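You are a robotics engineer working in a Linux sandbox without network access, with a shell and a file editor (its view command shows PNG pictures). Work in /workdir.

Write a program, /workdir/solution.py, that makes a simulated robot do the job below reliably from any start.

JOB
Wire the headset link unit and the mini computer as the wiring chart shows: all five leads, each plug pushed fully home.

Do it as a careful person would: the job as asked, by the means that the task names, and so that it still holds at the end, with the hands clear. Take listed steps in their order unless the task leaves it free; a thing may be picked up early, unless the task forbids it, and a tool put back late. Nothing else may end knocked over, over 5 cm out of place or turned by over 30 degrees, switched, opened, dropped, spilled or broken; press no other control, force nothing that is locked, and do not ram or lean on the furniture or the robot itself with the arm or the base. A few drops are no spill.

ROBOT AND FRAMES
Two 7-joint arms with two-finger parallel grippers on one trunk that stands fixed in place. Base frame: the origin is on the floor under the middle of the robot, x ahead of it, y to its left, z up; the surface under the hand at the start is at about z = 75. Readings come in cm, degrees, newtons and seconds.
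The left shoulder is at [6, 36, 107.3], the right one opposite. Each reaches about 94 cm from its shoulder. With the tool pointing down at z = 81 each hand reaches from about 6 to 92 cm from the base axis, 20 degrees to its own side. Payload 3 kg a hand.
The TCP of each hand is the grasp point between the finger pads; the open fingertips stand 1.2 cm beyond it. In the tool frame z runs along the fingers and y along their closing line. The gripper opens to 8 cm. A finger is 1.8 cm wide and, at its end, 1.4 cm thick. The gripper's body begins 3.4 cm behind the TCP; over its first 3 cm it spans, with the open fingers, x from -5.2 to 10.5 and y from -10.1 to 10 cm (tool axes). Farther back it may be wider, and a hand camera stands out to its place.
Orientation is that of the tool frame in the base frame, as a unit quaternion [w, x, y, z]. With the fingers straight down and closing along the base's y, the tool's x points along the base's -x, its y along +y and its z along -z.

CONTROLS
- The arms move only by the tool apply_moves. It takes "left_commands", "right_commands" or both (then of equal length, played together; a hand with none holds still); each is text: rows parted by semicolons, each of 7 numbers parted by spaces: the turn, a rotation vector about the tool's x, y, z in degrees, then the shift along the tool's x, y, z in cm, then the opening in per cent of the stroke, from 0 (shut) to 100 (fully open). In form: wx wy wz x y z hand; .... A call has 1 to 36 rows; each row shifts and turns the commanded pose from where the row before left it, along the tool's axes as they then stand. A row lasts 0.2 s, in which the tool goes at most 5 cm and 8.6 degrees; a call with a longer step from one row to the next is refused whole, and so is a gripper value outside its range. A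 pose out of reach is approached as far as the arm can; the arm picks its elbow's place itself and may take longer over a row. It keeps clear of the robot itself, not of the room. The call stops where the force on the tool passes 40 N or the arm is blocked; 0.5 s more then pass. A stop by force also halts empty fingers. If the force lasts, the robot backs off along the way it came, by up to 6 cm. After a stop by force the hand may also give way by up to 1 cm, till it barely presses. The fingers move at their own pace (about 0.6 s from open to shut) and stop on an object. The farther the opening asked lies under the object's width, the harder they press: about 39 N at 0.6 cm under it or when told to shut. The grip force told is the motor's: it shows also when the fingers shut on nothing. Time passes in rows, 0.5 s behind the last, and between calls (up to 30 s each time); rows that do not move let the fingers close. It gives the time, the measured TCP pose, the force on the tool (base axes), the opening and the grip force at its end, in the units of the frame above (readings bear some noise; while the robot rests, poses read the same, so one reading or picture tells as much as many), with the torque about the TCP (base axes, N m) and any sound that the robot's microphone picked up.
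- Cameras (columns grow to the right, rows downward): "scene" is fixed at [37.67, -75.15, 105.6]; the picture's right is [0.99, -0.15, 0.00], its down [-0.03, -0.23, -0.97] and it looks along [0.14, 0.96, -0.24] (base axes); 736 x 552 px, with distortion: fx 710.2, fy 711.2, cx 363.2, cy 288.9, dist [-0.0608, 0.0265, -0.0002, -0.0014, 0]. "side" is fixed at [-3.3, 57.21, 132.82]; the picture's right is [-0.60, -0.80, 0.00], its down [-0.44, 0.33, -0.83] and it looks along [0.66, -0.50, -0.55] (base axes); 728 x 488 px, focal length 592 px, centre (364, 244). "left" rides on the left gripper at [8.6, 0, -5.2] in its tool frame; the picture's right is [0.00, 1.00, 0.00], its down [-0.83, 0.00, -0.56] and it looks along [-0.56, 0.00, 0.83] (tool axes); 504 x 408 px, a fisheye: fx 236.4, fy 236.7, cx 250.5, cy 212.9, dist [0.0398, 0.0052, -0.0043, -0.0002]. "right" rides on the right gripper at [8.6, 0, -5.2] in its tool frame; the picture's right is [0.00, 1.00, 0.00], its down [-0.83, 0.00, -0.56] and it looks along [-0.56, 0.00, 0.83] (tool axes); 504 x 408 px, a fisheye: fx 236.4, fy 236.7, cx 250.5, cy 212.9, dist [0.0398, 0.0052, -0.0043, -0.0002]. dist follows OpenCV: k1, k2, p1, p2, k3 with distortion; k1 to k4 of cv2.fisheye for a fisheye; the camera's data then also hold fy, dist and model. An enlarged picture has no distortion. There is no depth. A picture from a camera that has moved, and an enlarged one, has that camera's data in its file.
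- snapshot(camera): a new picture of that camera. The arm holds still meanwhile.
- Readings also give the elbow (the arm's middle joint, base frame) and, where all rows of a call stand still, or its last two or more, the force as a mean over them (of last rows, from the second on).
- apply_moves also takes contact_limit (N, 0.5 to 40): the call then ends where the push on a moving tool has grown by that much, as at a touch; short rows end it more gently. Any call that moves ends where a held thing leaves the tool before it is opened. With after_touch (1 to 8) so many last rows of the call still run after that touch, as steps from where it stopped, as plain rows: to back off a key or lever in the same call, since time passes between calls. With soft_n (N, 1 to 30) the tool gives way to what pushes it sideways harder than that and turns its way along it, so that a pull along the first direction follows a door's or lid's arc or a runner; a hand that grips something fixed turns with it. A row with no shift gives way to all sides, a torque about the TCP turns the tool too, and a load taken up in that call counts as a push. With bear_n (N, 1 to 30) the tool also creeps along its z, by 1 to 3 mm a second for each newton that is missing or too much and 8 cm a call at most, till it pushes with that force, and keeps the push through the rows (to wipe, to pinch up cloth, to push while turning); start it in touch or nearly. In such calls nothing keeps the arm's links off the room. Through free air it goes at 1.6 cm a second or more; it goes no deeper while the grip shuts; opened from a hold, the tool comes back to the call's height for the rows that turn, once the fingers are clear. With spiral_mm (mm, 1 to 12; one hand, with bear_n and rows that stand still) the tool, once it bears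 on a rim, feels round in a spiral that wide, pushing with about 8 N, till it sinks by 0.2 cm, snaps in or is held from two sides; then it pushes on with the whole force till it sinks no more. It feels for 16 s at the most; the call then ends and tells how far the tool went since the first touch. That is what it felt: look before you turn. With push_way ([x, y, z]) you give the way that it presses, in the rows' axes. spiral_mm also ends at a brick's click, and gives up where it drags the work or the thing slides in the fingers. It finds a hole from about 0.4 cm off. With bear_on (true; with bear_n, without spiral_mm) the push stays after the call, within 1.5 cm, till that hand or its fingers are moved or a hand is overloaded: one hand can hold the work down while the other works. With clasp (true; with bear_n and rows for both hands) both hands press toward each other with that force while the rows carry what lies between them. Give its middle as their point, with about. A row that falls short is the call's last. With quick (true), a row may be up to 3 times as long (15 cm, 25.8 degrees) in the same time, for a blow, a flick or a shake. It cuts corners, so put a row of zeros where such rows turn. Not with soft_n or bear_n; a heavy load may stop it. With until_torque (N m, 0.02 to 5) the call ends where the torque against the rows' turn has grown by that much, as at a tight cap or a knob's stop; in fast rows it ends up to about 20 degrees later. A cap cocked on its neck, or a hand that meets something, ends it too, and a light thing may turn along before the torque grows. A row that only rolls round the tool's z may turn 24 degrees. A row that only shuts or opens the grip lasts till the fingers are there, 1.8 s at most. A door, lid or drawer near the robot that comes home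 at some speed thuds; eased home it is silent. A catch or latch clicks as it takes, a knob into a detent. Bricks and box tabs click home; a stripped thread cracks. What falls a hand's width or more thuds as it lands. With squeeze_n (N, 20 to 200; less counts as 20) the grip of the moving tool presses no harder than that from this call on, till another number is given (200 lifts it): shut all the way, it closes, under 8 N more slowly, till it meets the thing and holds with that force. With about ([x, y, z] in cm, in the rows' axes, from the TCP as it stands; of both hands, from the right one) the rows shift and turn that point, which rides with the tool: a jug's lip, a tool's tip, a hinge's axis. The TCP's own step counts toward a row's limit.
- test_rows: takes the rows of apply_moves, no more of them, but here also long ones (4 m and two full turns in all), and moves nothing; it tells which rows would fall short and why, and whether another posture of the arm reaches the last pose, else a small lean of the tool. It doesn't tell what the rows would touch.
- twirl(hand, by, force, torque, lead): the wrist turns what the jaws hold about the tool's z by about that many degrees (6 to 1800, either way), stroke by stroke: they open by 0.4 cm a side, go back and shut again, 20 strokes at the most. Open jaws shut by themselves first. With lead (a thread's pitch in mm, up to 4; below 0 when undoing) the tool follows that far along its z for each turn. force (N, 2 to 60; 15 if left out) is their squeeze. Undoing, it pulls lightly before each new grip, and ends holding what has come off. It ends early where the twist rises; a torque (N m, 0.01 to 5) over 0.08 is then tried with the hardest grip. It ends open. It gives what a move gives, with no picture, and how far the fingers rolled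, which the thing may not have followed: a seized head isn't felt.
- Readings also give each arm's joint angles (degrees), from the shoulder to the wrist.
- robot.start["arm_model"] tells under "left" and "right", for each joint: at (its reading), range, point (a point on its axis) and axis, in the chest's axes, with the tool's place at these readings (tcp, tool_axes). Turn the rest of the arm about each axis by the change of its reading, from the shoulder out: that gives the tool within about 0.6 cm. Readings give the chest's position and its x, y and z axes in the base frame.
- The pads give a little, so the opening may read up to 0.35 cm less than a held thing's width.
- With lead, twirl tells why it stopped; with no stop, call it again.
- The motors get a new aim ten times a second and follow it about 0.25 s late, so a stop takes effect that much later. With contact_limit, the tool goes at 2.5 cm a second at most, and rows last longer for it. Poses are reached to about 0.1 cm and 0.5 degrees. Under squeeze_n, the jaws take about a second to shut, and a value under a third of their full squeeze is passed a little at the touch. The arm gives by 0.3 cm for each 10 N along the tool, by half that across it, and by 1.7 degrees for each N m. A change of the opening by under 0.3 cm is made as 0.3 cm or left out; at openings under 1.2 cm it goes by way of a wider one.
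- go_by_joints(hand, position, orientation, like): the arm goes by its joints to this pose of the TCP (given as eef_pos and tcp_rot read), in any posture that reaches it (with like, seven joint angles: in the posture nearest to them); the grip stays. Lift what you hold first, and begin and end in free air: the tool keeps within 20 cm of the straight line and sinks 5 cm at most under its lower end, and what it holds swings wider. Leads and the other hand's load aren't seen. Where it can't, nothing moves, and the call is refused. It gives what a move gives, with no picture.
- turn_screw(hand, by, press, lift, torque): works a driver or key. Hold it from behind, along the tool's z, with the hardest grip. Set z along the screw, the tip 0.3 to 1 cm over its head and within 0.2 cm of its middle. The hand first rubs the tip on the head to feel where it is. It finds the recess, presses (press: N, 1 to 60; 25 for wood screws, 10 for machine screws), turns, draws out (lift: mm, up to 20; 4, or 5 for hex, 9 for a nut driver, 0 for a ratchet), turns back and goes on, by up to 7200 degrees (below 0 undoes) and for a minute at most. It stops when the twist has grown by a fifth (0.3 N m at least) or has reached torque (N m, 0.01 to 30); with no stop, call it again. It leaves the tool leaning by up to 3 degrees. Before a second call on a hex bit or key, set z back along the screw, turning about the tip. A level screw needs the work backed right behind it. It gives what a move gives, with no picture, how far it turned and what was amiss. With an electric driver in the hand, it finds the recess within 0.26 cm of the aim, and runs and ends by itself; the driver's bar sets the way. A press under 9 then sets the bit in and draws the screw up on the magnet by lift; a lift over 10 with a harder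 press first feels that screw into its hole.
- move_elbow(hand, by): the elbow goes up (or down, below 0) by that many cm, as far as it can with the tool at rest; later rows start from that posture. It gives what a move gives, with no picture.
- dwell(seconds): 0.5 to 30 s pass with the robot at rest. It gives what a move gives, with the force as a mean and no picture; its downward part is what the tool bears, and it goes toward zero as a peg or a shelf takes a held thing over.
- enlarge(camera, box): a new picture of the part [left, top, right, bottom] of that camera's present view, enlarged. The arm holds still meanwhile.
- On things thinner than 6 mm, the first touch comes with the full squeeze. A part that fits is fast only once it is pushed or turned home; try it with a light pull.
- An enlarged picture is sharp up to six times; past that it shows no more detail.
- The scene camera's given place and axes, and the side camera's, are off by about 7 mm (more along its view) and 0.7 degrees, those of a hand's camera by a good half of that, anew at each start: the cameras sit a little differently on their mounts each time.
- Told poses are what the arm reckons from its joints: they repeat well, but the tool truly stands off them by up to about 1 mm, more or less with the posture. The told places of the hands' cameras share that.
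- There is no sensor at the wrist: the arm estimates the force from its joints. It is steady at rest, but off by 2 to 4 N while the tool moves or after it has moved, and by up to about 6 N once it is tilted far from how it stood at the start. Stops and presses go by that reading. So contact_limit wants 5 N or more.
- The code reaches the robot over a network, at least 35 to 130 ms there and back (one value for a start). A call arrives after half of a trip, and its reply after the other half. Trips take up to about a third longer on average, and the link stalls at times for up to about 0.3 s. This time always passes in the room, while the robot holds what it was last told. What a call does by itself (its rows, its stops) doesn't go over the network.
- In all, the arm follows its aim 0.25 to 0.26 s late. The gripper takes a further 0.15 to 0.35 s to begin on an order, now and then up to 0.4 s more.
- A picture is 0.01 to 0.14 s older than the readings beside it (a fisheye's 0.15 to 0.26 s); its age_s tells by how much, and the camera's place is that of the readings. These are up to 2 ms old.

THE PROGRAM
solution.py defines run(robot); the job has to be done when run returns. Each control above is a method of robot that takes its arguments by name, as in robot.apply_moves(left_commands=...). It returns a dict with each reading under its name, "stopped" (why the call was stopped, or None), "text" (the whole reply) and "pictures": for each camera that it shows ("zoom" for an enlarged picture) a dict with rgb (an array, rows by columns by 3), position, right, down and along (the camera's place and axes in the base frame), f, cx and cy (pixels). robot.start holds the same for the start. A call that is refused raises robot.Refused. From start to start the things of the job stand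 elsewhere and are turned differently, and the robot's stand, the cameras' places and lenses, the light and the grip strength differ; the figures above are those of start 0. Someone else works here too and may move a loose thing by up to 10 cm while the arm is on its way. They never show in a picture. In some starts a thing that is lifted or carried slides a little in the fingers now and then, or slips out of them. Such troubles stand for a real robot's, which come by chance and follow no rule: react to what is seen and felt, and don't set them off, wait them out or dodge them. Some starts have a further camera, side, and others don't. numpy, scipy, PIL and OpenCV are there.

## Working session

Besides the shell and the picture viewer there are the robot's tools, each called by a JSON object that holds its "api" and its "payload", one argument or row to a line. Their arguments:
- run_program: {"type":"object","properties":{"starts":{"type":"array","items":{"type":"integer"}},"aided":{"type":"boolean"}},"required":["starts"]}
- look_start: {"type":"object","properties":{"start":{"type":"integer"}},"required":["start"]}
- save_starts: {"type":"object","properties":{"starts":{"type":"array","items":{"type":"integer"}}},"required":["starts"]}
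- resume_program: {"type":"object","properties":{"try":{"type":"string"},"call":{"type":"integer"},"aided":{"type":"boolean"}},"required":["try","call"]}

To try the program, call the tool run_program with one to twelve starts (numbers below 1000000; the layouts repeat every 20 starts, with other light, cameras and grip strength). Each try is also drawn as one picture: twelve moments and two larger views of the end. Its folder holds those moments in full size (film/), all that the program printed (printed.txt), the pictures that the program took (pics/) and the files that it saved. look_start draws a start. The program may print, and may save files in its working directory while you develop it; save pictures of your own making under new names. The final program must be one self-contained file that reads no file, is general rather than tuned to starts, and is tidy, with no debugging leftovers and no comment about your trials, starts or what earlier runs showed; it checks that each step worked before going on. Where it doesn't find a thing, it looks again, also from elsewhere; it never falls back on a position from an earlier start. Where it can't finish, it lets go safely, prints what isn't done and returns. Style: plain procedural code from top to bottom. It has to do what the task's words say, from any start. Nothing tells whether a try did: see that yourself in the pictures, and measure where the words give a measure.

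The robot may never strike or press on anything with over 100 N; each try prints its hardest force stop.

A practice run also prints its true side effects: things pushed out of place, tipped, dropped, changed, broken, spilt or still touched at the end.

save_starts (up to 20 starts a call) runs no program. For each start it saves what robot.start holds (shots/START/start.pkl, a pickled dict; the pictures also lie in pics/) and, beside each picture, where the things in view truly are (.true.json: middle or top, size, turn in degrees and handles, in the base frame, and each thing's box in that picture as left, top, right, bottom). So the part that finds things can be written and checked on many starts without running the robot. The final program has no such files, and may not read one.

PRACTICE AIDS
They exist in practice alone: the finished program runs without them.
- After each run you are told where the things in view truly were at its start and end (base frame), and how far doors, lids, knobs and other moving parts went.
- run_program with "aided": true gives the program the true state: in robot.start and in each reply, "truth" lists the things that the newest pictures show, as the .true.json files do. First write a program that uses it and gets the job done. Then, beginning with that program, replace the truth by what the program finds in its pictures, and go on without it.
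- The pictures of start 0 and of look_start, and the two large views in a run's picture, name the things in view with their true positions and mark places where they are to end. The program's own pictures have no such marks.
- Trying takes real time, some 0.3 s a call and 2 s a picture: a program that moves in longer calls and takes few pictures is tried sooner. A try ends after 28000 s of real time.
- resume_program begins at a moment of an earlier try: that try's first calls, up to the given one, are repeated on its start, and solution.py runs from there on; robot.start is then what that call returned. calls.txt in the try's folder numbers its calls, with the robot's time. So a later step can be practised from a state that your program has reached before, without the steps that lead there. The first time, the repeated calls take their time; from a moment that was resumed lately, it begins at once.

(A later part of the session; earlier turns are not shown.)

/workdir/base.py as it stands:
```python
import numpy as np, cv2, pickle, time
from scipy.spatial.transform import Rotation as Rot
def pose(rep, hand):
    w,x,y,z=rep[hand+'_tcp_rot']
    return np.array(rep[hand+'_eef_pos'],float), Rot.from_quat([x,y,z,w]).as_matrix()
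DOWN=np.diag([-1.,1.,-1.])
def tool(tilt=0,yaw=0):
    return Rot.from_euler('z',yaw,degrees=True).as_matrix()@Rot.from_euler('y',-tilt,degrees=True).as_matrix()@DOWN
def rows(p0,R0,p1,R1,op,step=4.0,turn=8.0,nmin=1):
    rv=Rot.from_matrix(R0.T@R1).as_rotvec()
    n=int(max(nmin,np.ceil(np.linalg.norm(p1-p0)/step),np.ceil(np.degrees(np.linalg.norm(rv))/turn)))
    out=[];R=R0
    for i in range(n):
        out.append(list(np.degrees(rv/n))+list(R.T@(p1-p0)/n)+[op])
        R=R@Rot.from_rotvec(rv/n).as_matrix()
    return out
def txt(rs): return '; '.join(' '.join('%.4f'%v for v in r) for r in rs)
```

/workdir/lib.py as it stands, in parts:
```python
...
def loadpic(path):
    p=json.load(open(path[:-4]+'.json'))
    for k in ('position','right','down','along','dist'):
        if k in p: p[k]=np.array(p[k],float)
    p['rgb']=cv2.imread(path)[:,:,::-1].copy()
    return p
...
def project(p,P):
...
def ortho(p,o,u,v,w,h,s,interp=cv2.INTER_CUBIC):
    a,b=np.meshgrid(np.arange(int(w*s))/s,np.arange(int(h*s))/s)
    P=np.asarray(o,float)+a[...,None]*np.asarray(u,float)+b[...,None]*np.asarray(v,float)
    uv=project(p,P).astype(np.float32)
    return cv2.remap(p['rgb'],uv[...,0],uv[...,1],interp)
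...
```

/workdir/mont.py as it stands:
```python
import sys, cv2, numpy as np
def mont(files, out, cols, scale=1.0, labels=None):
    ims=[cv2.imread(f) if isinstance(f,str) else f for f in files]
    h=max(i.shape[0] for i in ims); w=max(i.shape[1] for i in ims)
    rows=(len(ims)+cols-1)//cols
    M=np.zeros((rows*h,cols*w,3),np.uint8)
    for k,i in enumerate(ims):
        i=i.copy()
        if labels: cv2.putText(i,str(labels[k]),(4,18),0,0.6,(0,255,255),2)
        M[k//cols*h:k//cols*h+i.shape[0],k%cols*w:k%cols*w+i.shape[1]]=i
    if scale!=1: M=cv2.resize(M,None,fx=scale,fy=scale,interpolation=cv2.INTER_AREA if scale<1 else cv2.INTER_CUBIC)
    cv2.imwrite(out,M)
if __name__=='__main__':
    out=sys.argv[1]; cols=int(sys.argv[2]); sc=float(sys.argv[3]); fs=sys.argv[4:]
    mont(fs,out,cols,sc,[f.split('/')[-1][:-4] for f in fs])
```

```bash
cd /workdir; cat runs/006*/printed.txt | cut -c1-220
```

```text
  t2.0 [ 44.91 -35.03 105.  ] err [-0.09 -0.03  0.  ] [ 0.1 -0.1  0.1] F [-0.5, 0.6, 0.2] w 8.0 0.1 
red [([49.9, 38.6, 75.6], -100.0, 90), ([48.9, 32.5, 75.6], -100.0, 90)]
  t4.6 [49.29 38.78 85.54] err [-0.02  0.08 -0.01] [-0.   0.  -0.2] F [0.8, -0.6, -0.2] w 2.92 0.1 
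  t6.3 [49.34 38.66 76.57] err [ 0.03 -0.04  0.02] [-0.   0.  -0.2] F [-0.5, 0.6, 0.6] w 2.92 0.1 
  t7.6 [49.35 38.66 76.56] err [ 0.04 -0.04  0.01] [-0.   0.   0.4] F [-0.3, 0.6, 0.8] w 1.22 38.6 
  t8.6 [49.26 38.79 80.53] err [-0.05  0.09 -0.02] [-0.1  0.  -0.3] F [1.8, 1.0, 0.9] w 1.22 39.2 
  t10.7 [61.98 36.53 79.99] err [0.02 0.03 0.02] [-0.2 -0.   0.2] F [-0.4, -0.3, 0.8] w 1.22 38.6 
[([62.5, 36.5, 79.1], -90.0, 90), ([50.1, 30.1, 75.6], -152.0, 90)]
  t13.0 [63.15 36.45 79.94] err [-0.01 -0.05 -0.03] [-0.2 -0.   0.2] F [1.2, 0.4, 1.0] w 1.22 39.4 
  t13.8 [63.4  36.5  80.01] err [0.04 0.   0.04] [ 0.4 -0.1 -0.3] F [0.6, 0.2, 0.5] w 1.22 39.1 
  t14.6 [63.52 36.52 80.07] err [-0.04  0.02  0.1 ] [-0.1 -0.3 -0.2] F [-1.9, 1.4, 2.7] w 1.22 39.3 
  t15.4 [63.68 36.49 80.08] err [-0.08 -0.01  0.11] [0.  0.2 0.4] F [-6.2, 1.6, 5.8] w 1.22 38.8 
  t16.2 [63.81 36.51 80.09] err [-0.15  0.01  0.12] [ 0.   0.1 -0.2] F [-10.8, 0.2, 8.7] w 1.22 38.9 
  t17.2 [63.96 36.5  80.04] err [-0.2   0.    0.07] [-0.  -0.3  0.2] F [-17.0, 0.8, 13.0] w 1.22 39.4 
  t18.1 [64.39 36.51 80.07] err [0.03 0.01 0.1 ] [ 0.   0.2 -0.1] F [-16.9, -2.8, 12.9] w 1.22 39.2  heard: snap
  t18.9 [64.39 36.51 80.06] err [-0.17  0.01  0.09] [-0.1  0.3 -0.1] F [-21.1, -1.2, 16.2] w 1.22 38.9 
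  t19.7 [64.39 36.51 80.05] err [-0.37  0.01  0.08] [0.1 0.3 0.1] F [-31.9, 0.3, 19.9] w 1.22 39.6 
[([65.0, 36.5, 79.2], -90.0, 90), ([50.2, 29.0, 75.6], -161.0, 90)]
  t20.9 [64.39 36.51 80.05] err [0. 0. 0.] [0.1 0.  0. ] F [-32.2, 0.2, 20.1] w 1.22 39.7 
  t22.8 [65.18 36.41 79.59] err [ 0.79 -0.1  -0.46] [ 0.  -0.6 -0.1] F [1.0, -0.8, -0.4] w 1.91 0.2 stopped in row 1 (left hand): the force on the tool passed its limit at 40 N (the readings are from after the stop); the
  t24.0 [63.36 36.54 85.14] err [-0.03  0.03  0.09] [ 0.1 -0.1 -0.1] F [1.5, 0.8, 1.0] w 1.91 0.0  stops so far: 1, the hardest at 40 N
  t25.2 [56.47 36.56 91.95] err [ 0.08  0.05 -0.1 ] [ 0.1 -0.1  0. ] F [0.2, 0.7, 0.8] w 1.91 0.0  stops so far: 1, the hardest at 40 N
red [([65.0, 36.5, 79.2], -90.0, 90), ([50.2, 29.0, 75.6], -161.0, 90)]
  t28.2 [50.15 29.76 85.92] err [0.15 0.19 0.37] [-0.1 -0.3  4.2] F [1.3, 0.2, 0.5] w 2.92 0.0  stops so far: 1, the hardest at 40 N
  t29.9 [49.99 29.56 76.47] err [-0.01 -0.01 -0.08] [-0.1  0.2  0.3] F [0.2, -0.9, -1.2] w 2.92 0.5  stops so far: 1, the hardest at 40 N
  t31.2 [49.98 29.54 76.62] err [-0.02 -0.03  0.07] [-0.   0.2 -0.3] F [0.6, -1.2, -0.6] w 1.22 39.3  stops so far: 1, the hardest at 40 N
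  t32.2 [49.99 29.6  80.55] err [-0.01  0.03  0.  ] [ 0.2 -0.   0.2] F [1.0, -1.3, 0.4] w 1.22 39.4  stops so far: 1, the hardest at 40 N
  t35.5 [61.89 27.69 80.  ] err [-0.04  0.09 -0.03] [-0.3 -0.  -0.2] F [1.9, -0.6, 0.3] w 1.22 39.0  stops so far: 1, the hardest at 40 N
[([65.0, 36.5, 79.2], -90.0, 90), ([62.5, 27.7, 79.1], -90.0, 90)]
  t38.6 [63.23 27.57 80.04] err [ 0.1  -0.03  0.01] [ 0.3 -0.1  0.2] F [0.4, 0.4, 0.5] w 1.22 38.7  stops so far: 1, the hardest at 40 N
  t39.4 [63.32 27.49 80.08] err [-0.01 -0.11  0.05] [-0.3 -0.   0.2] F [0.2, 0.2, 0.0] w 1.22 39.1  stops so far: 1, the hardest at 40 N
  t40.2 [63.51 27.64 80.14] err [-0.02  0.04  0.11] [-0.1 -0.1 -0.2] F [-0.7, -0.4, 2.4] w 1.22 38.9  stops so far: 1, the hardest at 40 N
  t41.0 [63.6  27.63 80.13] err [-0.13  0.03  0.1 ] [ 0.  -0.1 -0.2] F [-4.0, -0.4, 5.2] w 1.22 38.8  stops so far: 1, the hardest at 40 N
  t41.8 [63.83 27.58 80.14] err [-0.1  -0.02  0.11] [0.1 0.2 0.5] F [-9.8, 0.4, 8.7] w 1.22 38.8  stops so far: 1, the hardest at 40 N
  t42.6 [64.18 27.63 80.15] err [0.05 0.03 0.12] [ 0.3 -0.1  0.1] F [-9.9, 1.3, 12.1] w 1.22 39.0  heard: snap stops so far: 1, the hardest at 40 N
  t43.5 [64.31 27.61 80.13] err [-0.02  0.01  0.1 ] [-0.2 -0.1 -0. ] F [-12.0, 1.2, 14.2] w 1.22 39.0  stops so far: 1, the hardest at 40 N
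  t44.3 [64.32 27.61 80.14] err [-0.21  0.01  0.11] [-0.1  0.2 -0. ] F [-18.2, 1.7, 16.9] w 1.22 39.3  stops so far: 1, the hardest at 40 N
  t45.1 [64.32 27.6  80.13] err [-0.41  0.    0.1 ] [0.1 0.7 0. ] F [-28.5, 3.5, 21.7] w 1.22 39.0  stops so far: 1, the hardest at 40 N
  t46.1 [64.32 27.6  80.12] err [-0.61  0.    0.09] [0.3 0.6 0.2] F [-4.2, 0.1, 3.3] w 1.22 38.7 stopped in row 1 (left hand): the force on the tool passed its limit at 52 N (the readings are from after the stop); the co
[([65.0, 36.5, 79.2], -90.0, 90), ([65.0, 27.6, 79.2], -90.0, 91)]
  t47.2 [64.32 27.6  80.11] err [ 0.    0.   -0.01] [ 0.  -0.1 -0. ] F [-3.6, 0.1, 3.3] w 1.22 38.9  stops so far: 2, the hardest at 52 N
  t48.9 [64.44 27.59 80.02] err [ 0.12 -0.01 -0.1 ] [ 0.  -0.1 -0. ] F [0.1, 0.3, -0.4] w 1.91 0.1  stops so far: 2, the hardest at 52 N
  t49.9 [63.28 27.62 85.11] err [-0.04  0.02 -0.01] [ 0.   0.3 -0.1] F [1.3, 0.6, 0.3] w 1.91 0.1  stops so far: 2, the hardest at 52 N
  t51.1 [56.32 27.66 92.13] err [0.   0.06 0.01] [ 0.  -0.1 -0.1] F [0.0, -0.2, -0.4] w 1.91 0.2  stops so far: 2, the hardest at 52 N
purple [([53.6, 24.7, 75.6], -67.0, 90), ([55.7, 18.9, 75.6], -69.0, 88)]
  t52.7 [53.12 24.49 85.68] err [0.03 0.   0.13] [-0.4 -0.1  0.3] F [0.8, 0.8, 1.1] w 3.72 0.1  stops so far: 2, the hardest at 52 N
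  t54.3 [53.08 24.41 76.47] err [-0.01 -0.08 -0.08] [ 0.1  0.2 -0.3] F [-3.4, 0.1, 7.0] w 3.72 0.3  stops so far: 2, the hardest at 52 N
  t55.6 [53.1  24.55 76.55] err [0.01 0.06 0.  ] [0.2 0.1 0.2] F [0.4, 1.4, 0.8] w 1.99 39.1  stops so far: 2, the hardest at 52 N
  t56.8 [53.08 24.44 80.6 ] err [-0.01 -0.05  0.05] [-0.2  0.1 -0.2] F [1.5, 1.6, 0.5] w 1.99 38.6  stops so far: 2, the hardest at 52 N
  t58.6 [61.99 23.08 79.98] err [-0.04  0.08 -0.02] [-0.1 -0.1 -0. ] F [0.4, 0.0, -0.8] w 1.99 39.2  stops so far: 2, the hardest at 52 N
[([62.6, 23.1, 79.0], -90.0, 90), ([60.1, 16.9, 75.6], -104.0, 90)]
  t61.1 [63.33 23.03 80.01] err [0.1  0.03 0.01] [ 0.1 -0.1  0. ] F [0.0, -0.3, -0.6] w 1.99 38.9  stops so far: 2, the hardest at 52 N
  t61.9 [63.37 22.98 80.01] err [-0.06 -0.02  0.01] [ 0.1 -0.1  0. ] F [-0.4, -0.5, -0.2] w 1.99 38.7  stops so far: 2, the hardest at 52 N
  t62.8 [63.55 22.97 80.13] err [-0.08 -0.03  0.13] [0.1 0.3 0. ] F [-1.8, -1.5, 3.4] w 1.99 39.1  stops so far: 2, the hardest at 52 N
  t63.6 [63.76 23.02 80.1 ] err [-0.07  0.02  0.1 ] [ 0.1 -0.5  0. ] F [-4.4, 0.5, 6.5] w 1.99 39.1  stops so far: 2, the hardest at 52 N
  t64.4 [63.92 22.99 80.14] err [-0.11 -0.01  0.14] [-0.   0.2  0.2] F [-8.4, 1.7, 9.7] w 1.99 39.2  stops so far: 2, the hardest at 52 N
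  t65.2 [64.3  23.02 80.1 ] err [0.07 0.02 0.1 ] [ 0.  -0.1 -0.2] F [-6.1, 1.3, 11.3] w 1.99 39.2  heard: snap stops so far: 2, the hardest at 52 N
  t66.0 [64.34 23.01 80.11] err [-0.09  0.01  0.11] [-0.1  0.1 -0. ] F [-11.8, 1.8, 14.8] w 1.99 38.9  stops so far: 2, the hardest at 52 N
  t67.0 [64.34 23.01 80.11] err [-0.29  0.01  0.11] [-0.1  0.1 -0. ] F [-17.0, 1.8, 19.1] w 1.99 38.4  stops so far: 2, the hardest at 52 N
  t68.1 [64.35 23.   80.1 ] err [-0.48  0.    0.1 ] [0.2 0.6 0. ] F [-4.3, 0.3, 4.2] w 1.99 38.9 stopped in row 1 (left hand): the force on the tool passed its limit at 41 N (the readings are from after the stop); the co
[([64.9, 23.0, 79.2], -90.0, 90), ([60.8, 16.5, 75.6], -102.0, 90)]
  t69.2 [64.35 23.01 80.1 ] err [0.   0.01 0.  ] [-0.  -0.   0.1] F [-2.8, 0.0, 4.2] w 1.99 38.9  stops so far: 3, the hardest at 52 N
  t71.0 [64.47 22.96 79.99] err [ 0.12 -0.04 -0.11] [-0.  -0.   0.1] F [1.4, 0.6, 1.0] w 2.71 0.0  stops so far: 3, the hardest at 52 N
  t72.0 [63.35 23.07 85.13] err [0.   0.07 0.03] [0. 0. 0.] F [1.4, 0.6, -0.4] w 2.71 0.1  stops so far: 3, the hardest at 52 N
  t73.2 [56.35 23.07 92.05] err [ 0.    0.07 -0.05] [-0.  -0.1  0.1] F [0.6, 0.3, 0.2] w 2.71 0.1  stops so far: 3, the hardest at 52 N
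purple [([64.9, 23.0, 79.2], -90.0, 91), ([60.8, 16.5, 75.6], -102.0, 90)]
  t74.7 [60.25 16.55 85.57] err [-0.01 -0.06  0.02] [ 0.2  0.1 -0.3] F [0.5, 0.2, 1.3] w 3.7 0.0  stops so far: 3, the hardest at 52 N
  t76.5 [60.19 16.57 77.52] err [-0.07 -0.04  0.97] [-0.2  0.2 -0.2] F [-0.9, 0.8, 4.0] w 3.7 0.0 stopped in row 5 (left hand): the force on the tool passed its limit at 40 N (the readings are from after the stop); the c
  t77.8 [60.33 16.52 77.42] err [ 0.07 -0.09  0.87] [-0.2 -0.2  0. ] F [-2.4, -0.4, 21.2] w 1.95 39.4  stops so far: 4, the hardest at 52 N
  t78.8 [60.25 16.7  79.65] err [-0.01  0.09 -0.9 ] [0.4 0.4 0.1] F [1.3, -1.2, -0.3] w 1.95 39.5  stops so far: 4, the hardest at 52 N
  t80.9 [62.06 11.64 80.86] err [-0.03  0.14 -0.01] [ 0.   0.1 -0.1] F [1.0, 0.4, 1.1] w 1.95 38.8  stops so far: 4, the hardest at 52 N
[([64.9, 23.0, 79.2], -90.0, 91), ([62.5, 11.6, 79.1], -91.0, 90), ([62.6, 11.6, 79.1], -91.0, 90)]
  t84.0 [63.28 11.43 80.84] err [-0.01 -0.07 -0.03] [ 0.   0.1 -0.1] F [1.2, -0.1, 0.4] w 1.95 38.6  stops so far: 4, the hardest at 52 N
  t84.8 [63.52 11.47 80.97] err [ 0.03 -0.03  0.1 ] [ 0.  -0.4 -0.1] F [1.3, -0.6, -0.7] w 1.95 39.5  stops so far: 4, the hardest at 52 N
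  t85.6 [63.6  11.46 80.95] err [-0.09 -0.04  0.08] [ 0.  -0.   0.4] F [-1.5, 1.0, 2.3] w 1.95 38.6  stops so far: 4, the hardest at 52 N
  t86.4 [63.72 11.52 80.87] err [-0.17  0.02 -0.  ] [0.1 0.1 0. ] F [-6.0, 1.1, 4.0] w 1.95 39.0  stops so far: 4, the hardest at 52 N
  t87.2 [63.87 11.54 80.86] err [-0.22  0.04 -0.01] [-0.1  0.4 -0. ] F [-11.2, 1.5, 3.4] w 1.95 38.9  stops so far: 4, the hardest at 52 N
  t88.0 [64.01 11.5  80.78] err [-0.28  0.   -0.09] [-0.2  0.4  0.2] F [-19.4, 3.6, 3.5] w 1.95 39.4  stops so far: 4, the hardest at 52 N
  t88.8 [64.48 11.51 80.84] err [-0.01  0.01 -0.03] [ 0.1  0.1 -0.4] F [-19.1, 2.7, 1.9] w 1.95 39.0  heard: snap stops so far: 4, the hardest at 52 N
  t89.7 [64.52 11.49 80.89] err [-0.17 -0.01  0.02] [0.3 0.4 0.2] F [-25.5, 4.5, 2.6] w 1.95 38.8  stops so far: 4, the hardest at 52 N
  t90.5 [64.7  11.49 80.93] err [-0.19 -0.01  0.06] [-0.2 -0.   0.2] F [-29.3, 4.5, 3.9] w 1.95 39.2  stops so far: 4, the hardest at 52 N
  t91.3 [65.11 11.49 80.87] err [ 0.02 -0.01 -0.  ] [ 0.  -0.1 -0.2] F [-29.6, 5.1, 5.4] w 1.95 38.4  stops so far: 4, the hardest at 52 N
[([64.9, 23.0, 79.2], -90.0, 91), ([64.9, 11.5, 79.2], -90.0, 90)]
  t92.4 [65.12 11.49 80.87] err [0.01 0.   0.  ] [0. 0. 0.] F [-29.6, 4.9, 5.1] w 1.95 38.5  stops so far: 4, the hardest at 52 N
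  t94.8 [65.19 11.26 80.85] err [ 0.08 -0.23 -0.02] [-0.  -0.2  0.1] F [-27.0, 0.3, 4.0] w 2.92 10.2  stops so far: 4, the hardest at 52 N
  t95.9 [64.91 11.87 85.7 ] err [ 0.8   0.38 -0.17] [-0.5 -1.6 -0.3] F [-0.4, -0.4, 1.0] w 2.67 0.2  stops so far: 4, the hardest at 52 N
  t96.7 [63.2  11.85 87.28] err [ 6.09  0.36 -5.59] [-0.4 -1.5 -0.3] F [0.0, 1.4, 0.6] w 2.67 0.1  stops so far: 4, the hardest at 52 N
```

```bash
cd /workdir; ls runs/006*/pics | grep png | tr '\n' ' '; python3 mont.py v/a.png 3 0.8 $(ls runs/006*/pics/*side.png | awk 'NR==3||NR==5||NR==7||NR==9||NR==11||NR==14') $(ls runs/006*/pics/*zoom.png | head -3)
```

```text
000_left.png 000_right.png 000_scene.png 000_side.png 002_scene.png 003_side.png 004_left.png 010_left.png 013_zoom.png 014_scene.png 015_side.png 016_left.png 027_scene.png 028_side.png 029_left.png 035_scene.png 036_side.png 037_left.png 043_left.png 047_zoom.png 048_scene.png 049_side.png 050_left.png 062_scene.png 063_side.png 064_left.png 069_scene.png 070_side.png 071_left.png 077_left.png 080_zoom.png 081_scene.png 082_side.png 083_left.png 094_scene.png 095_side.png 096_left.png 101_scene.png 102_side.png 103_left.png 109_left.png 112_zoom.png 113_scene.png 114_side.png 115_left.png 127_scene.png 128_side.png 129_left.png 135_scene.png 136_side.png 137_left.png 
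```

View /workdir/v/a.png

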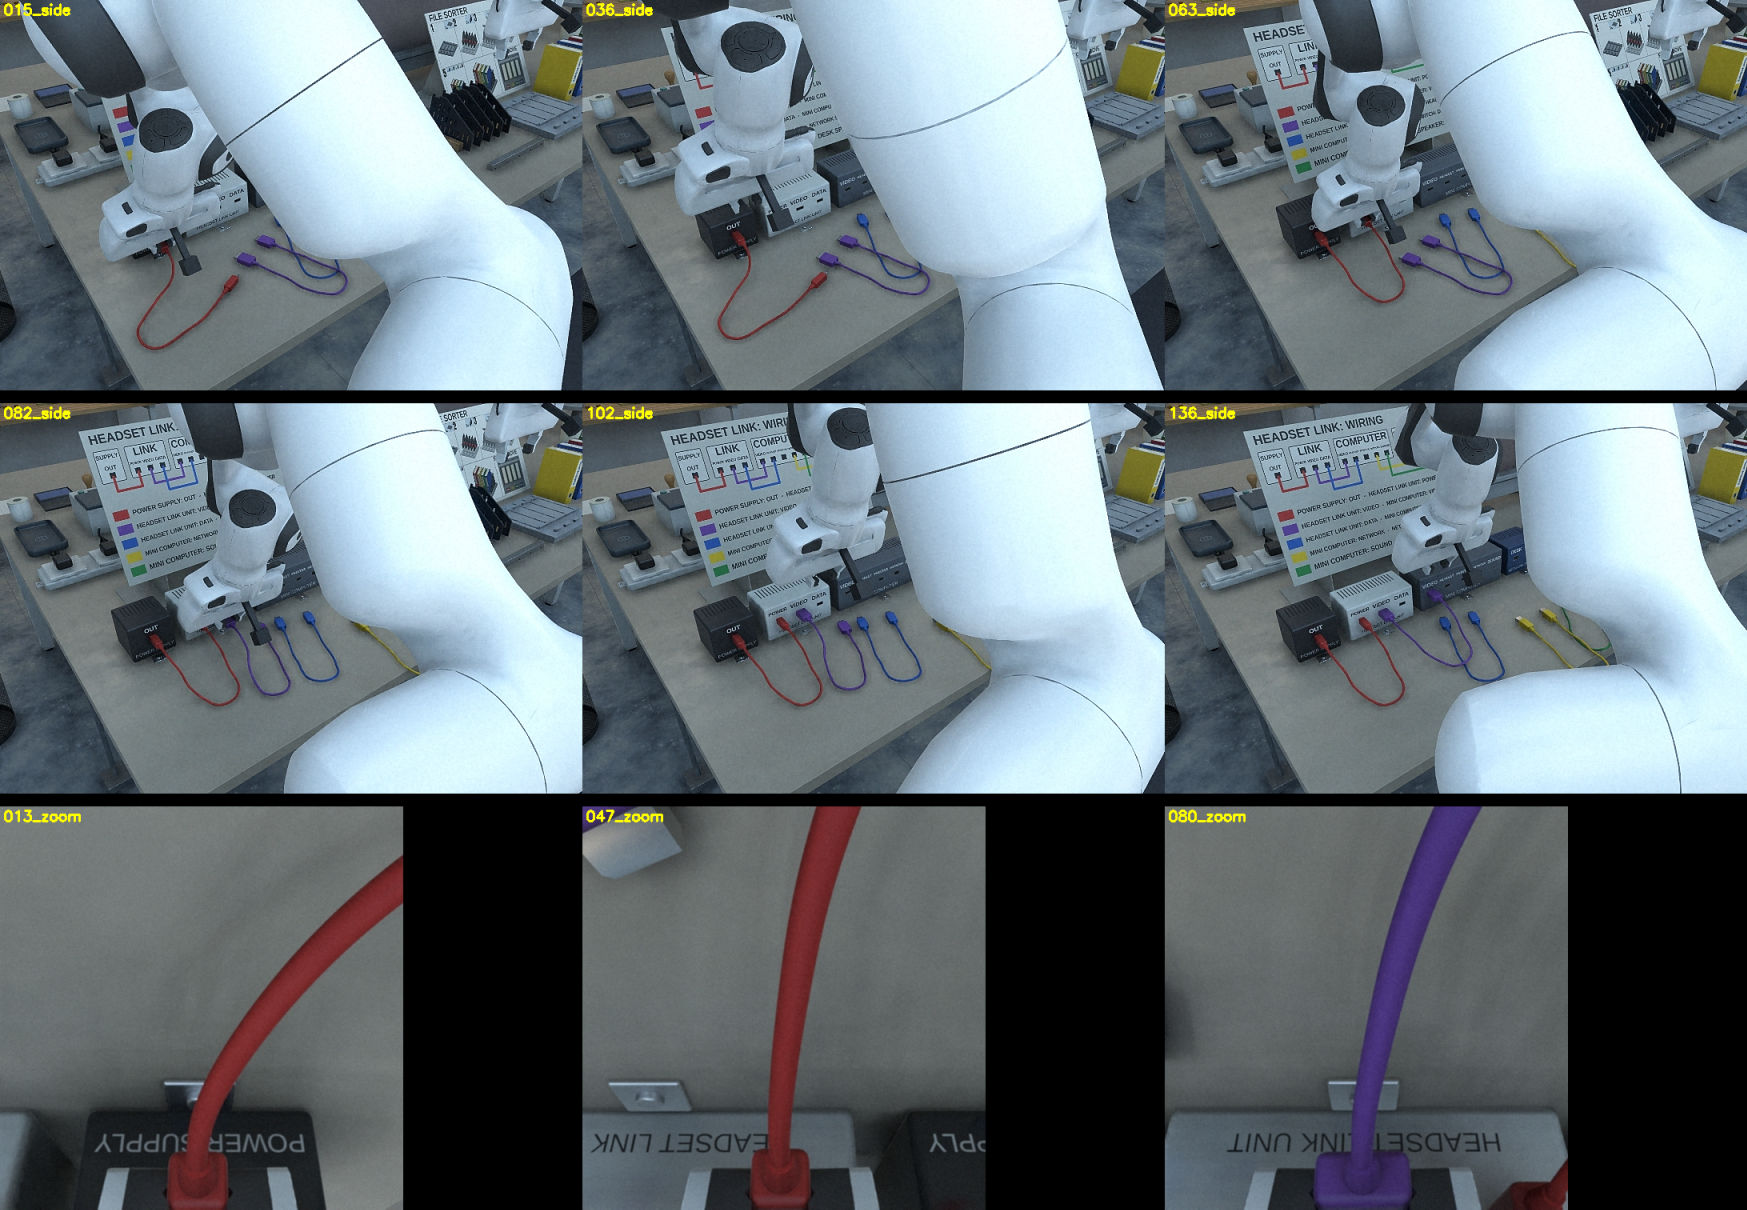

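```bash
cd /workdir; cat > body.py <<'E'
def run(robot):
    last=robot.start
    cmd={h:pose(last,h) for h in ('left','right')}
    pics=[]
    def go(hand,p,R,op=100,step=4,nmin=1,say=True,**kw):
        nonlocal last
        p0,R0=cmd[hand]
        last=robot.apply_moves(**{hand+'_commands':txt(rows(p0,R0,np.array(p,float),R,op,step=step,nmin=nmin))},**kw)
        p1,R1=pose(last,hand)
        cmd[hand]=(np.array(p,float),R) if not last['stopped'] else (p1,R1)
        extra=[l for l in last['text'].split('\n') if not l.startswith(('left','right','chest','time','stops'))]
        if say: print('  t%.1f'%last['time_s'],p1.round(2),'err',(p1-p).round(2),np.degrees(Rot.from_matrix(R1@R.T).as_rotvec()).round(1),'F',last[hand+'_wrist_force'],'w',last[hand+'_grip_width'],*extra)
    def zoom(hand,box,tag):
        nonlocal last
        last=robot.dwell(seconds=0.5)
        r=robot.enlarge(camera=hand,box=box)
        p=dict(r['pictures']['zoom']); p['left']=pose(last,'left'); p['right']=p['right']; p['tag']=tag
        pics.append(p)
    rng=np.random.default_rng(0)
    for i in range(12): go('left',np.array([50,25,95])+rng.normal(size=3)*2,tool(20,rng.normal()*10))
    p,R=cmd['left']
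    for i in range(8): go('left',p+[0.1*i,0,0],R)
    for i in range(2): go('left',p,R,nmin=5)
    go('right',[50,-15,100],tool(50,90))
    go('left',[50,20,100],tool(0,0),20)
    zoom('right',[170,170,330,330],'side')
    go('left',[50,15,100],tool(0,-90),20)
    zoom('right',[140,150,360,370],'back')
    go('left',[50,15,100],tool(0,-90),100)
    zoom('right',[140,150,360,370],'back')
    go('left',[50,35,100],tool(0,0),100)
    go('right',[50,-25,90],tool(35,0))
    zoom('right',[100,50,400,350],'speaker')
    print(robot.test_rows(right_commands='0 0 0 0 0 -60 100; 0 0 0 0 0 60 100'))
    print(robot.test_rows(right_commands='0 0 0 0 0 -6 100'))
    pickle.dump(pics,open('cal.pkl','wb'))
E
cat base.py body.py > solution.py
```

```text
(no output)
```

{"api": "run_program", "payload": {
  "starts": [0],
  "aided": true
}}

```text
start 0: the program ran to its end; ended at 43 s after 38 calls; force stops 0; side effects: none; picture: runs/007_start0/film.png
truly, at the start (base frame, cm): red lead middle [38.8, 37.4, 75.2]; red plug middle [49.9, 38.6, 75.6], turned -100.0 degrees; red plug middle [48.9, 32.5, 75.6], turned -100.0 degrees; purple lead middle [44.6, 17.9, 75.4]; purple plug middle [53.6, 24.7, 75.6], turned -67.0 degrees; purple plug middle [55.7, 18.9, 75.6], turned -69.0 degrees; blue lead middle [48.5, 13.5, 75.3]; blue plug middle [59.6, 12.8, 75.5], turned -109.0 degrees; blue plug middle [57.6, 6.9, 75.5], turned -109.0 degrees; yellow lead middle [38.1, -1.4, 75.4]; yellow plug middle [49.4, 0.2, 75.7], turned -94.0 degrees; yellow plug middle [48.7, -5.7, 75.7], turned -98.0 degrees; green lead middle [41.8, -9.4, 75.3]; green plug middle [52.7, -12.7, 75.6], turned -121.0 degrees; green plug middle [49.6, -18.0, 75.6], turned -123.0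 degrees; wiring chart middle [86.6, 13.8, 92.8], turned -90.0 degrees
truly, at the end (base frame, cm): red lead middle [38.8, 37.4, 75.2]; red plug middle [49.9, 38.6, 75.6], turned -100.0 degrees; red plug middle [48.9, 32.5, 75.6], turned -100.0 degrees; purple lead middle [44.6, 17.9, 75.4]; purple plug middle [53.6, 24.7, 75.6], turned -67.0 degrees; purple plug middle [55.7, 18.9, 75.6], turned -69.0 degrees; blue lead middle [48.5, 13.5, 75.3]; blue plug middle [59.6, 12.8, 75.5], turned -109.0 degrees; blue plug middle [57.6, 6.9, 75.5], turned -109.0 degrees; yellow lead middle [38.1, -1.4, 75.4]; yellow plug middle [49.4, 0.2, 75.7], turned -94.0 degrees; yellow plug middle [48.7, -5.7, 75.7], turned -98.0 degrees; green lead middle [41.8, -9.4, 75.3]; green plug middle [52.7, -12.7, 75.6], turned -121.0 degrees; green plug middle [49.6, -18.0, 75.6], turned -123.0 degrees; sorter panel middle [61.0, -42.6, 81.1], turned 0.0 degrees
61.0, -42.6, 81.1], 'size': [14.0, 0.4, 11.0], 'yaw': 0.0, 'tilt': 3, 'foot_top_z': [75.6, 86.6]}], 'pictures': {}}
{'stopped': None, 'text': 'every row is in reach', 'every row is in reach': '', 'truth': [{'name': 'red lead', 'centre': [38.8, 37.4, 75.2], 'corners': [[32.1, 36.0, 75.1], [46.6, 32.9, 75.6], [47.7, 39.0, 75.6], [32.7, 40.5, 75.2]], 'top_z': 75.6}, {'name': 'red plug', 'centre': [49.9, 38.6, 75.6], 'size': [1.3, 1.3, 5.0], 'yaw': -100.0, 'tilt': 90, 'foot_top_z': [75.0, 76.3]}, {'name': 'red plug', 'centre': [48.9, 32.5, 75.6], 'size': [1.3, 1.3, 5.0], 'yaw': -100.0, 'tilt': 90, 'foot_top_z': [75.0, 76.3]}, {'name': 'purple lead', 'centre': [44.6, 17.9, 75.4], 'corners': [[37.7, 17.1, 75.2], [39.5, 13.4, 75.5], [53.6, 18.1, 75.7], [51.6, 23.8, 75.6]], 'top_z': 75.7}, {'name': 'purple plug', 'centre': [53.6, 24.7, 75.6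], 'size': [2.1, 1.2, 4.9], 'yaw': -67.0, 'tilt': 90, 'foot_top_z': [75.0, 76.2]}, {'name': 'purple plug', 'centre': [55.7, 18.9, 75.6], 'size': [2.1, 1.2, 4.9], 'yaw': -69.0, 'tilt': 88, 'foot_top_z': [75.0, 76.3]}, {'name': 'blue lead', 'centre': [48.5, 13.5, 75.3], 'corners': [[41.7, 13.4, 75.2], [55.4, 7.6, 75.5], [57.5, 13.5, 75.5], [43.5, 17.8, 75.2]], 'top_z': 75.5}, {'name': 'blue plug', 'centre': [59.6, 12.8, 75.5], 'size': [1.8, 1.1, 4.9], 'yaw': -109.0, 'tilt': 90, 'foot_top_z': [75.0, 76.1]}, {'name': 'blue plug', 'centre': [57.6, 6.9, 75.5], 'size': [1.8, 1.1, 4.9], 'yaw': -109.0, 'tilt': 90, 'foot_top_z': [75.0, 76.1]}, {'name': 'yellow lead', 'centre': [38.1, -1.4, 75.4], 'corners': [[31.4, -3.1, 75.2], [46.2, -5.4, 75.8], [47.0, 0.4, 75.7], [31.8, 1.0, 75.1]], 'top_z': 75.8}, {'name': 'yellow plug', 'centre': [49.4, 0.2, 75.7], 'size': [1.6, 1.4, 5.3], 'yaw': -94.0, 'tilt': 90, 'foot_top_z': [75.0, 76.4]}, {'name': 'yellow plug', 'centre': [48.7, -5.7, 75.7], 'size': [1.6, 1.4, 5.3], 'yaw': -98.0, 'tilt': 89, 'foot_top_z': [75.0, 76.5]}, {'name': 'green lead', 'centre': [41.8, -9.4, 75.3], 'corners': [[35.2, -8.2, 75.2], [47.4, -16.7, 75.6], [50.6, -11.4, 75.6], [37.4, -4.3, 75.2]], 'top_z': 75.6}, {'name': 'green plug', 'centre': [52.7, -12.7, 75.6], 'size': [1.2, 1.2, 5.4], 'yaw': -121.0, 'tilt': 90, 'foot_top_z': [75.0, 76.2]}, {'name': 'green plug', 'centre': [49.6, -18.0, 75.6], 'size': [1.2, 1.2, 5.4], 'yaw': -123.0, 'tilt': 90, 'foot_top_z': [75.0, 76.2]}, {'name': 'sorter panel', 'centre': [61.0, -42.6, 81.1], 'size': [14.0, 0.4, 11.0], 'yaw': 0.0, 'tilt': 3, 'foot_top_z': [75.6, 86.6]}], 'pictures': {}}
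```

```bash
cd /workdir; cat > cal3.py <<'E'
from lib import *
from mont import mont
P=pickle.load(open('runs/007_start0/cal.pkl','rb'))
def grid(im,S,x0,y0):
    im=np.clip(im*1.5,0,255).astype(np.uint8)[:,:,::-1].copy()
    for k in range(im.shape[1]//S+1): cv2.line(im,(k*S,0),(k*S,9999),(0,255,255),1); cv2.putText(im,str(k+x0),(k*S+2,12),0,0.4,(0,0,255),1)
    for k in range(im.shape[0]//S+1): cv2.line(im,(0,k*S),(9999,k*S),(0,255,255),1); cv2.putText(im,str(k+y0),(2,k*S+12),0,0.4,(0,0,255),1)
    return im
p=P[0]; t,R=p['left']; S=40
a=grid(ortho(p,t+R@[-7,0,-13],R[:,0],R[:,2],20,16,S),S,-7,-13)
a2=grid(ortho(p,t+R@[-7,-9,-13],R[:,0],R[:,2],20,16,S),S,-7,-13)
b=[grid(ortho(p,p['left'][0]+p['left'][1]@[-1,-11,-13],p['left'][1][:,1],p['left'][1][:,2],20,16,S),S,-11,-13) for p in P[1:3]]
c=grid(ortho(P[3],[66.5,-16,91],[0,-1,0],[0,0,-1],20,16,S),S,16,-91)
mont([a,a2,b[0],c],'v/a.png',2)
E
python3 cal3.py; head -22 runs/007_start0/printed.txt
```

```text
  t1.4 [50.24 24.65 96.25] err [-0.01 -0.09 -0.03] [ 0.1 -0.   0.1] F [-0.1, -0.4, 1.8] w 8.0
  t2.4 [48.89 25.73 97.52] err [-0.04  0.01 -0.09] [-0.1 -0.2  0.2] F [-0.1, 0.0, 1.2] w 8.0
  t3.4 [48.6  22.43 93.75] err [ 0.01 -0.04 -0.  ] [ 0.2 -0.1 -0. ] F [0.6, -0.5, 1.1] w 8.0
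  t4.4 [45.36 24.52 92.45] err [ 0.01 -0.04 -0.06] [-0.1 -0.2 -0.1] F [1.1, -1.0, 0.2] w 8.0
  t5.6 [48.87 24.44 95.81] err [-0.04  0.07 -0.01] [-0.  -0.   0.2] F [-0.1, -0.9, 0.5] w 8.0
  t6.6 [49.76 27.72 93.61] err [ 0.02 -0.01 -0.06] [-0.1 -0.1 -0. ] F [0.8, -1.0, 1.0] w 8.0
  t7.7 [51.77 25.16 93.44] err [-0.04 -0.03 -0.07] [-0.1  0.1 -0.1] F [0.6, 0.2, 1.4] w 8.0
  t8.7 [49.12 25.46 92.93] err [ 0.04  0.02 -0.05] [ 0.  -0.1 -0. ] F [1.5, 1.6, 1.2] w 8.0
  t9.5 [49.66 26.11 95.38] err [-0.02  0.03 -0.05] [-0.1  0.1 -0.1] F [0.3, 0.6, 0.5] w 8.0
  t10.5 [48.69 24.76 96.6 ] err [-0.    0.02  0.03] [-0.1 -0.2  0.2] F [-0.2, -0.3, 0.1] w 8.0
  t11.3 [47.51 27.96 97.63] err [ 0.03 -0.07 -0.06] [ 0.1  0.  -0.2] F [1.4, -1.1, 0.5] w 8.0
  t12.3 [50.52 24.37 97.87] err [-0.01 -0.   -0.05] [0.  0.  0.1] F [0.5, 1.6, 0.4] w 8.0
  t13.1 [50.52 24.37 97.86] err [-0.01 -0.   -0.06] [-0.   0.  -0.2] F [0.4, 1.4, 0.2] w 8.0
  t13.9 [50.61 24.35 97.84] err [-0.02 -0.02 -0.08] [-0.   0.  -0.2] F [0.7, 1.4, 0.1] w 8.0
  t14.7 [50.7  24.34 97.85] err [-0.03 -0.03 -0.07] [-0.   0.  -0.2] F [0.8, 1.6, 0.0] w 8.0
  t15.5 [50.81 24.32 97.85] err [-0.02 -0.05 -0.07] [-0.   0.  -0.2] F [0.7, 1.1, 0.1] w 8.0
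  t16.3 [50.93 24.41 97.94] err [0.   0.04 0.02] [-0.   0.  -0.2] F [0.8, 0.9, 0.6] w 8.0
  t17.1 [51.02 24.38 97.92] err [-0.01  0.01  0.  ] [-0.   0.  -0.2] F [1.0, 1.3, 0.5] w 8.0
  t17.9 [51.14 24.36 97.93] err [ 0.01 -0.01  0.01] [-0.   0.  -0.2] F [0.9, 1.2, 0.5] w 8.0
  t18.7 [51.25 24.35 97.94] err [ 0.02 -0.02  0.02] [-0.   0.  -0.2] F [0.9, 1.2, 0.8] w 8.0
  t20.4 [50.52 24.39 97.91] err [-0.01  0.02 -0.01] [-0.   0.  -0.2] F [0.2, 1.2, 0.4] w 8.0
  t22.0 [50.52 24.38 97.9 ] err [-0.01  0.01 -0.02] [-0.   0.  -0.2] F [0.2, 1.5, 0.4] w 8.0
```

View /workdir/v/a.png

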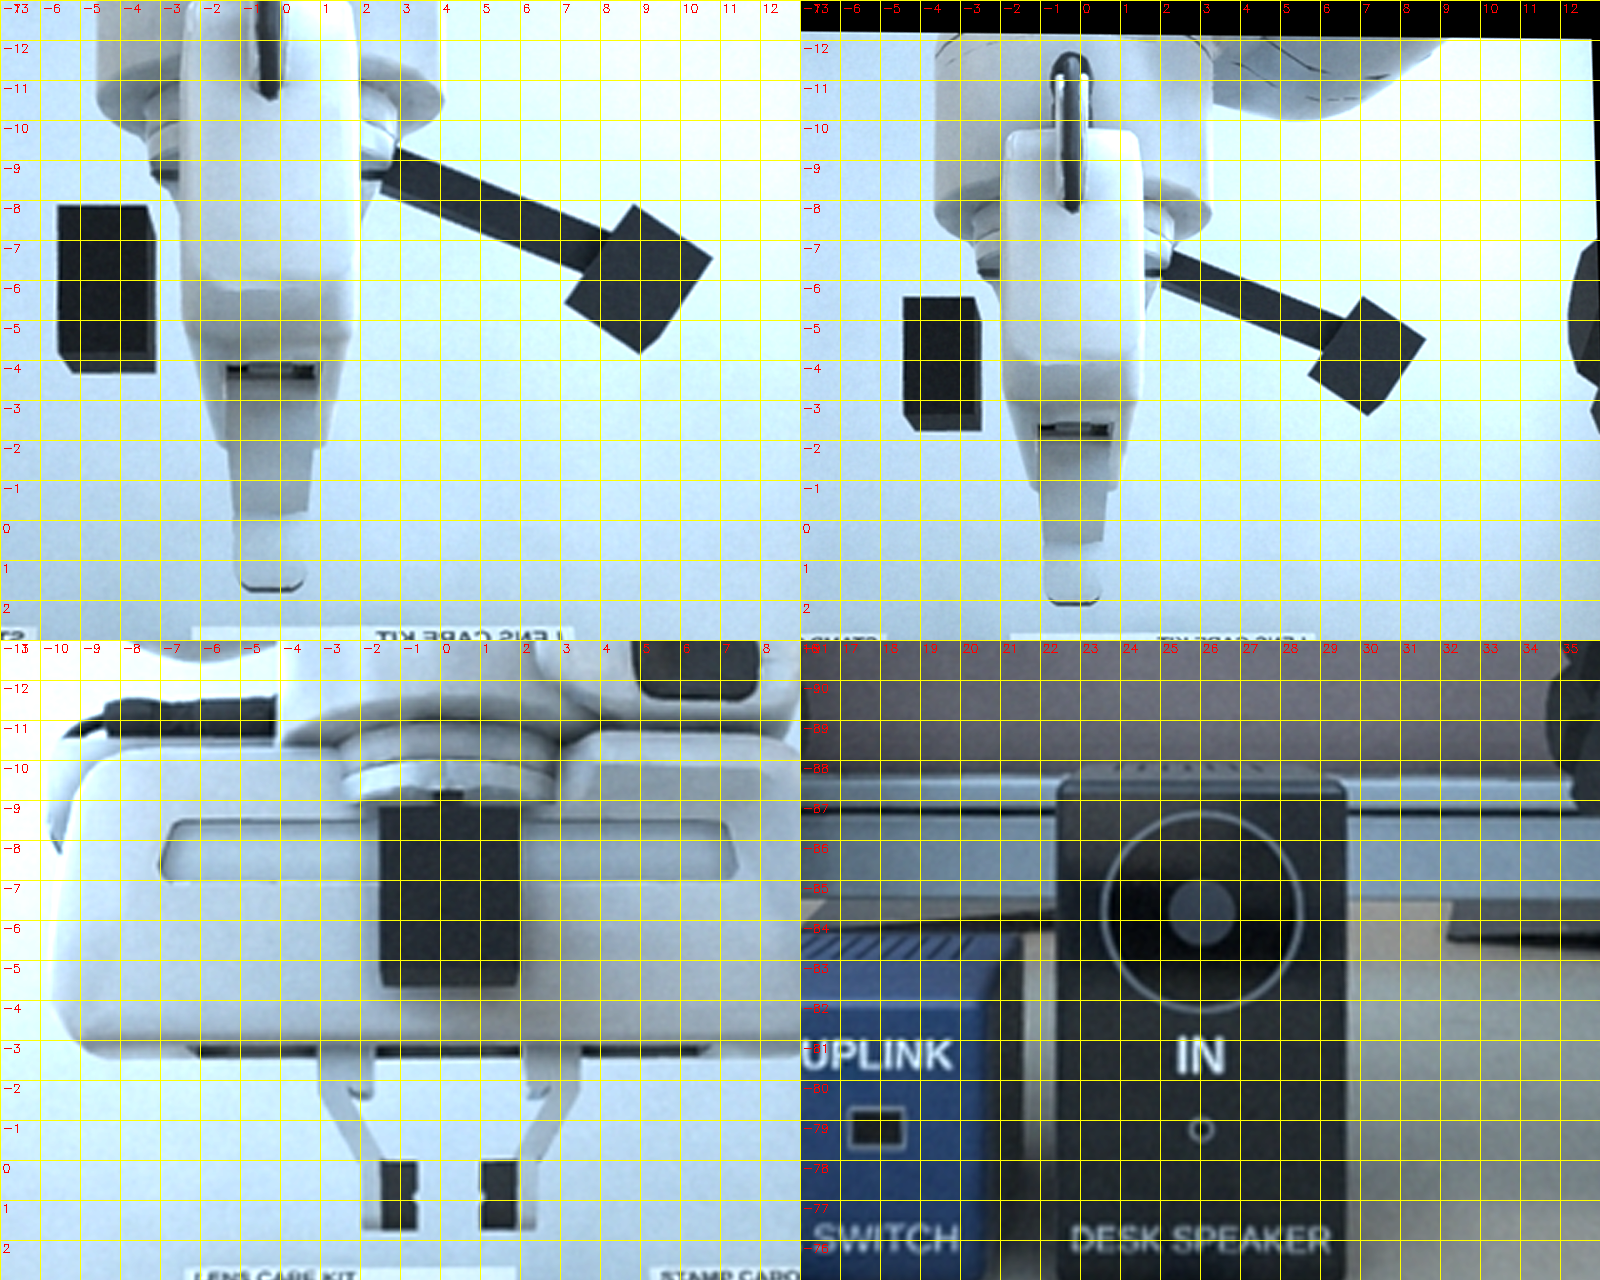

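```bash
cd /workdir; cat > col.py <<'E'
from lib import *
import glob
out={}
for i in range(20):
    for c in ('left','right'):
        p=loadpic(f'shots/{i}/pics/000_{c}.png'); T=json.load(open(f'shots/{i}/pics/000_{c}.true.json'))['things']
        im=p['rgb'].astype(float)
        o=ortho(p,[p['position'][0]+12,p['position'][1]+10,75],[0,-1,0],[-1,0,0],20,14,3).reshape(-1,3)
        w=np.median(o[o.sum(1)>30],0)
        out.setdefault('table',[]).append(np.r_[w,0,0])
        for t in T:
            if 'plug' in t['name'] and abs(t['centre'][1]-p['position'][1])<25:
                u,v=project(p,np.array(t['centre'])+[0,0,0.3]).round().astype(int)
                if not(3<u<500 and 3<v<400): continue
                x=im[v-1:v+2,u-1:u+2].reshape(-1,3).mean(0)/w
                a=(x[0]-(x[1]+x[2])/2)/x.sum(); b=(x[1]-x[2])*0.866/x.sum()
                out.setdefault(t['name'],[]).append(np.r_[x,np.degrees(np.arctan2(b,a)),np.hypot(a,b)])
for k,v in out.items():
    v=np.array(v); print(k,len(v)); print(np.percentile(v,[0,10,50,90,100],axis=0).T.round(2).tolist())
E
python3 col.py
python3 - <<'E'
import sys; sys.path.insert(0,'/workdir')
from lib import *
from mont import mont
import glob
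ims=[];lab=[]
for i in range(20):
    best=None
    for c in ('scene','side'):
        p=loadpic(f'/workdir/shots/{i}/pics/000_{c}.png')
        for t in json.load(open(f'/workdir/shots/{i}/pics/000_{c}.true.json'))['things']:
            if 'chart' in t['name']: print(i,c,t['centre'],t['yaw'],t['box'])
E
```

```text
table 40
[[67.0, 87.8, 106.5, 125.1, 137.0], [77.0, 94.2, 114.5, 128.3, 139.0], [88.0, 96.9, 116.5, 129.0, 130.0], [0.0, 0.0, 0.0, 0.0, 0.0], [0.0, 0.0, 0.0, 0.0, 0.0]]
red plug 38
[[0.7, 0.91, 1.09, 1.15, 1.19], [0.29, 0.4, 0.46, 0.53, 0.58], [0.29, 0.42, 0.49, 0.57, 0.64], [-5.47, -3.27, -2.27, -1.04, -0.2], [0.2, 0.24, 0.28, 0.33, 0.37]]
purple plug 42
[[0.68, 0.71, 0.75, 0.8, 0.87], [0.46, 0.5, 0.56, 0.61, 0.68], [1.06, 1.1, 1.13, 1.21, 1.3], [-103.28, -102.63, -101.09, -99.48, -98.74], [0.16, 0.19, 0.21, 0.24, 0.25]]
blue plug 45
[[0.27, 0.33, 0.38, 0.58, 0.82], [0.48, 0.61, 0.66, 0.84, 1.14], [0.97, 1.15, 1.27, 1.44, 1.6], [-146.95, -138.74, -138.08, -137.38, -135.85], [0.13, 0.25, 0.34, 0.37, 0.39]]
yellow plug 39
[[0.97, 1.21, 1.4, 1.72, 2.43], [0.94, 1.11, 1.26, 1.52, 2.02], [0.35, 0.41, 0.53, 0.79, 0.86], [45.0, 46.82, 50.88, 52.45, 54.05], [0.07, 0.19, 0.27, 0.29, 0.3]]
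green plug 33
[[0.21, 0.35, 0.43, 0.56, 1.08], [0.45, 0.78, 0.91, 0.99, 1.17], [0.31, 0.53, 0.62, 0.74, 1.22], [-146.61, 142.0, 143.47, 146.41, 151.36], [0.04, 0.16, 0.19, 0.23, 0.26]]
0 scene [86.6, 13.8, 92.8] -90.0 [534, 71, 751, 342]
0 side [86.6, 13.8, 92.8] -90.0 [134, 0, 369, 256]
1 scene [86.6, -2.1, 92.8] -95.0 [475, 64, 740, 347]
1 side [86.6, -2.1, 92.8] -95.0 [469, 85, 669, 488]
2 scene [81.4, 7.3, 92.8] -87.0 [492, 51, 750, 389]
2 side [81.4, 7.3, 92.8] -87.0 [0, 55, 212, 390]
4 scene [76.1, 4.9, 92.8] -82.0 [44, 153, 216, 380]
4 side [76.1, 4.9, 92.8] -82.0 [261, 0, 517, 154]
5 scene [77.0, 10.9, 92.8] -98.0 [486, -6, 724, 303]
5 side [77.0, 10.9, 92.8] -98.0 [204, 97, 365, 305]
9 scene [83.1, -0.9, 92.8] -84.0 [449, 103, 732, 358]
9 side [83.1, -0.9, 92.8] -84.0 [0, 46, 246, 339]
10 scene [83.9, 7.6, 92.8] -80.0 [372, -4, 714, 287]
10 side [83.9, 7.6, 92.8] -80.0 [352, 0, 606, 167]
11 scene [86.4, 4.3, 92.8] -93.0 [321, 11, 593, 264]
11 side [86.4, 4.3, 92.8] -93.0 [0, 61, 216, 402]
16 scene [87.9, 0.1, 92.8] -83.0 [447, 33, 730, 309]
16 side [87.9, 0.1, 92.8] -83.0 [0, 0, 292, 303]
18 scene [78.5, 3.2, 92.8] -89.0 [491, 93, 753, 405]
18 side [78.5, 3.2, 92.8] -89.0 [0, 37, 203, 354]
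```

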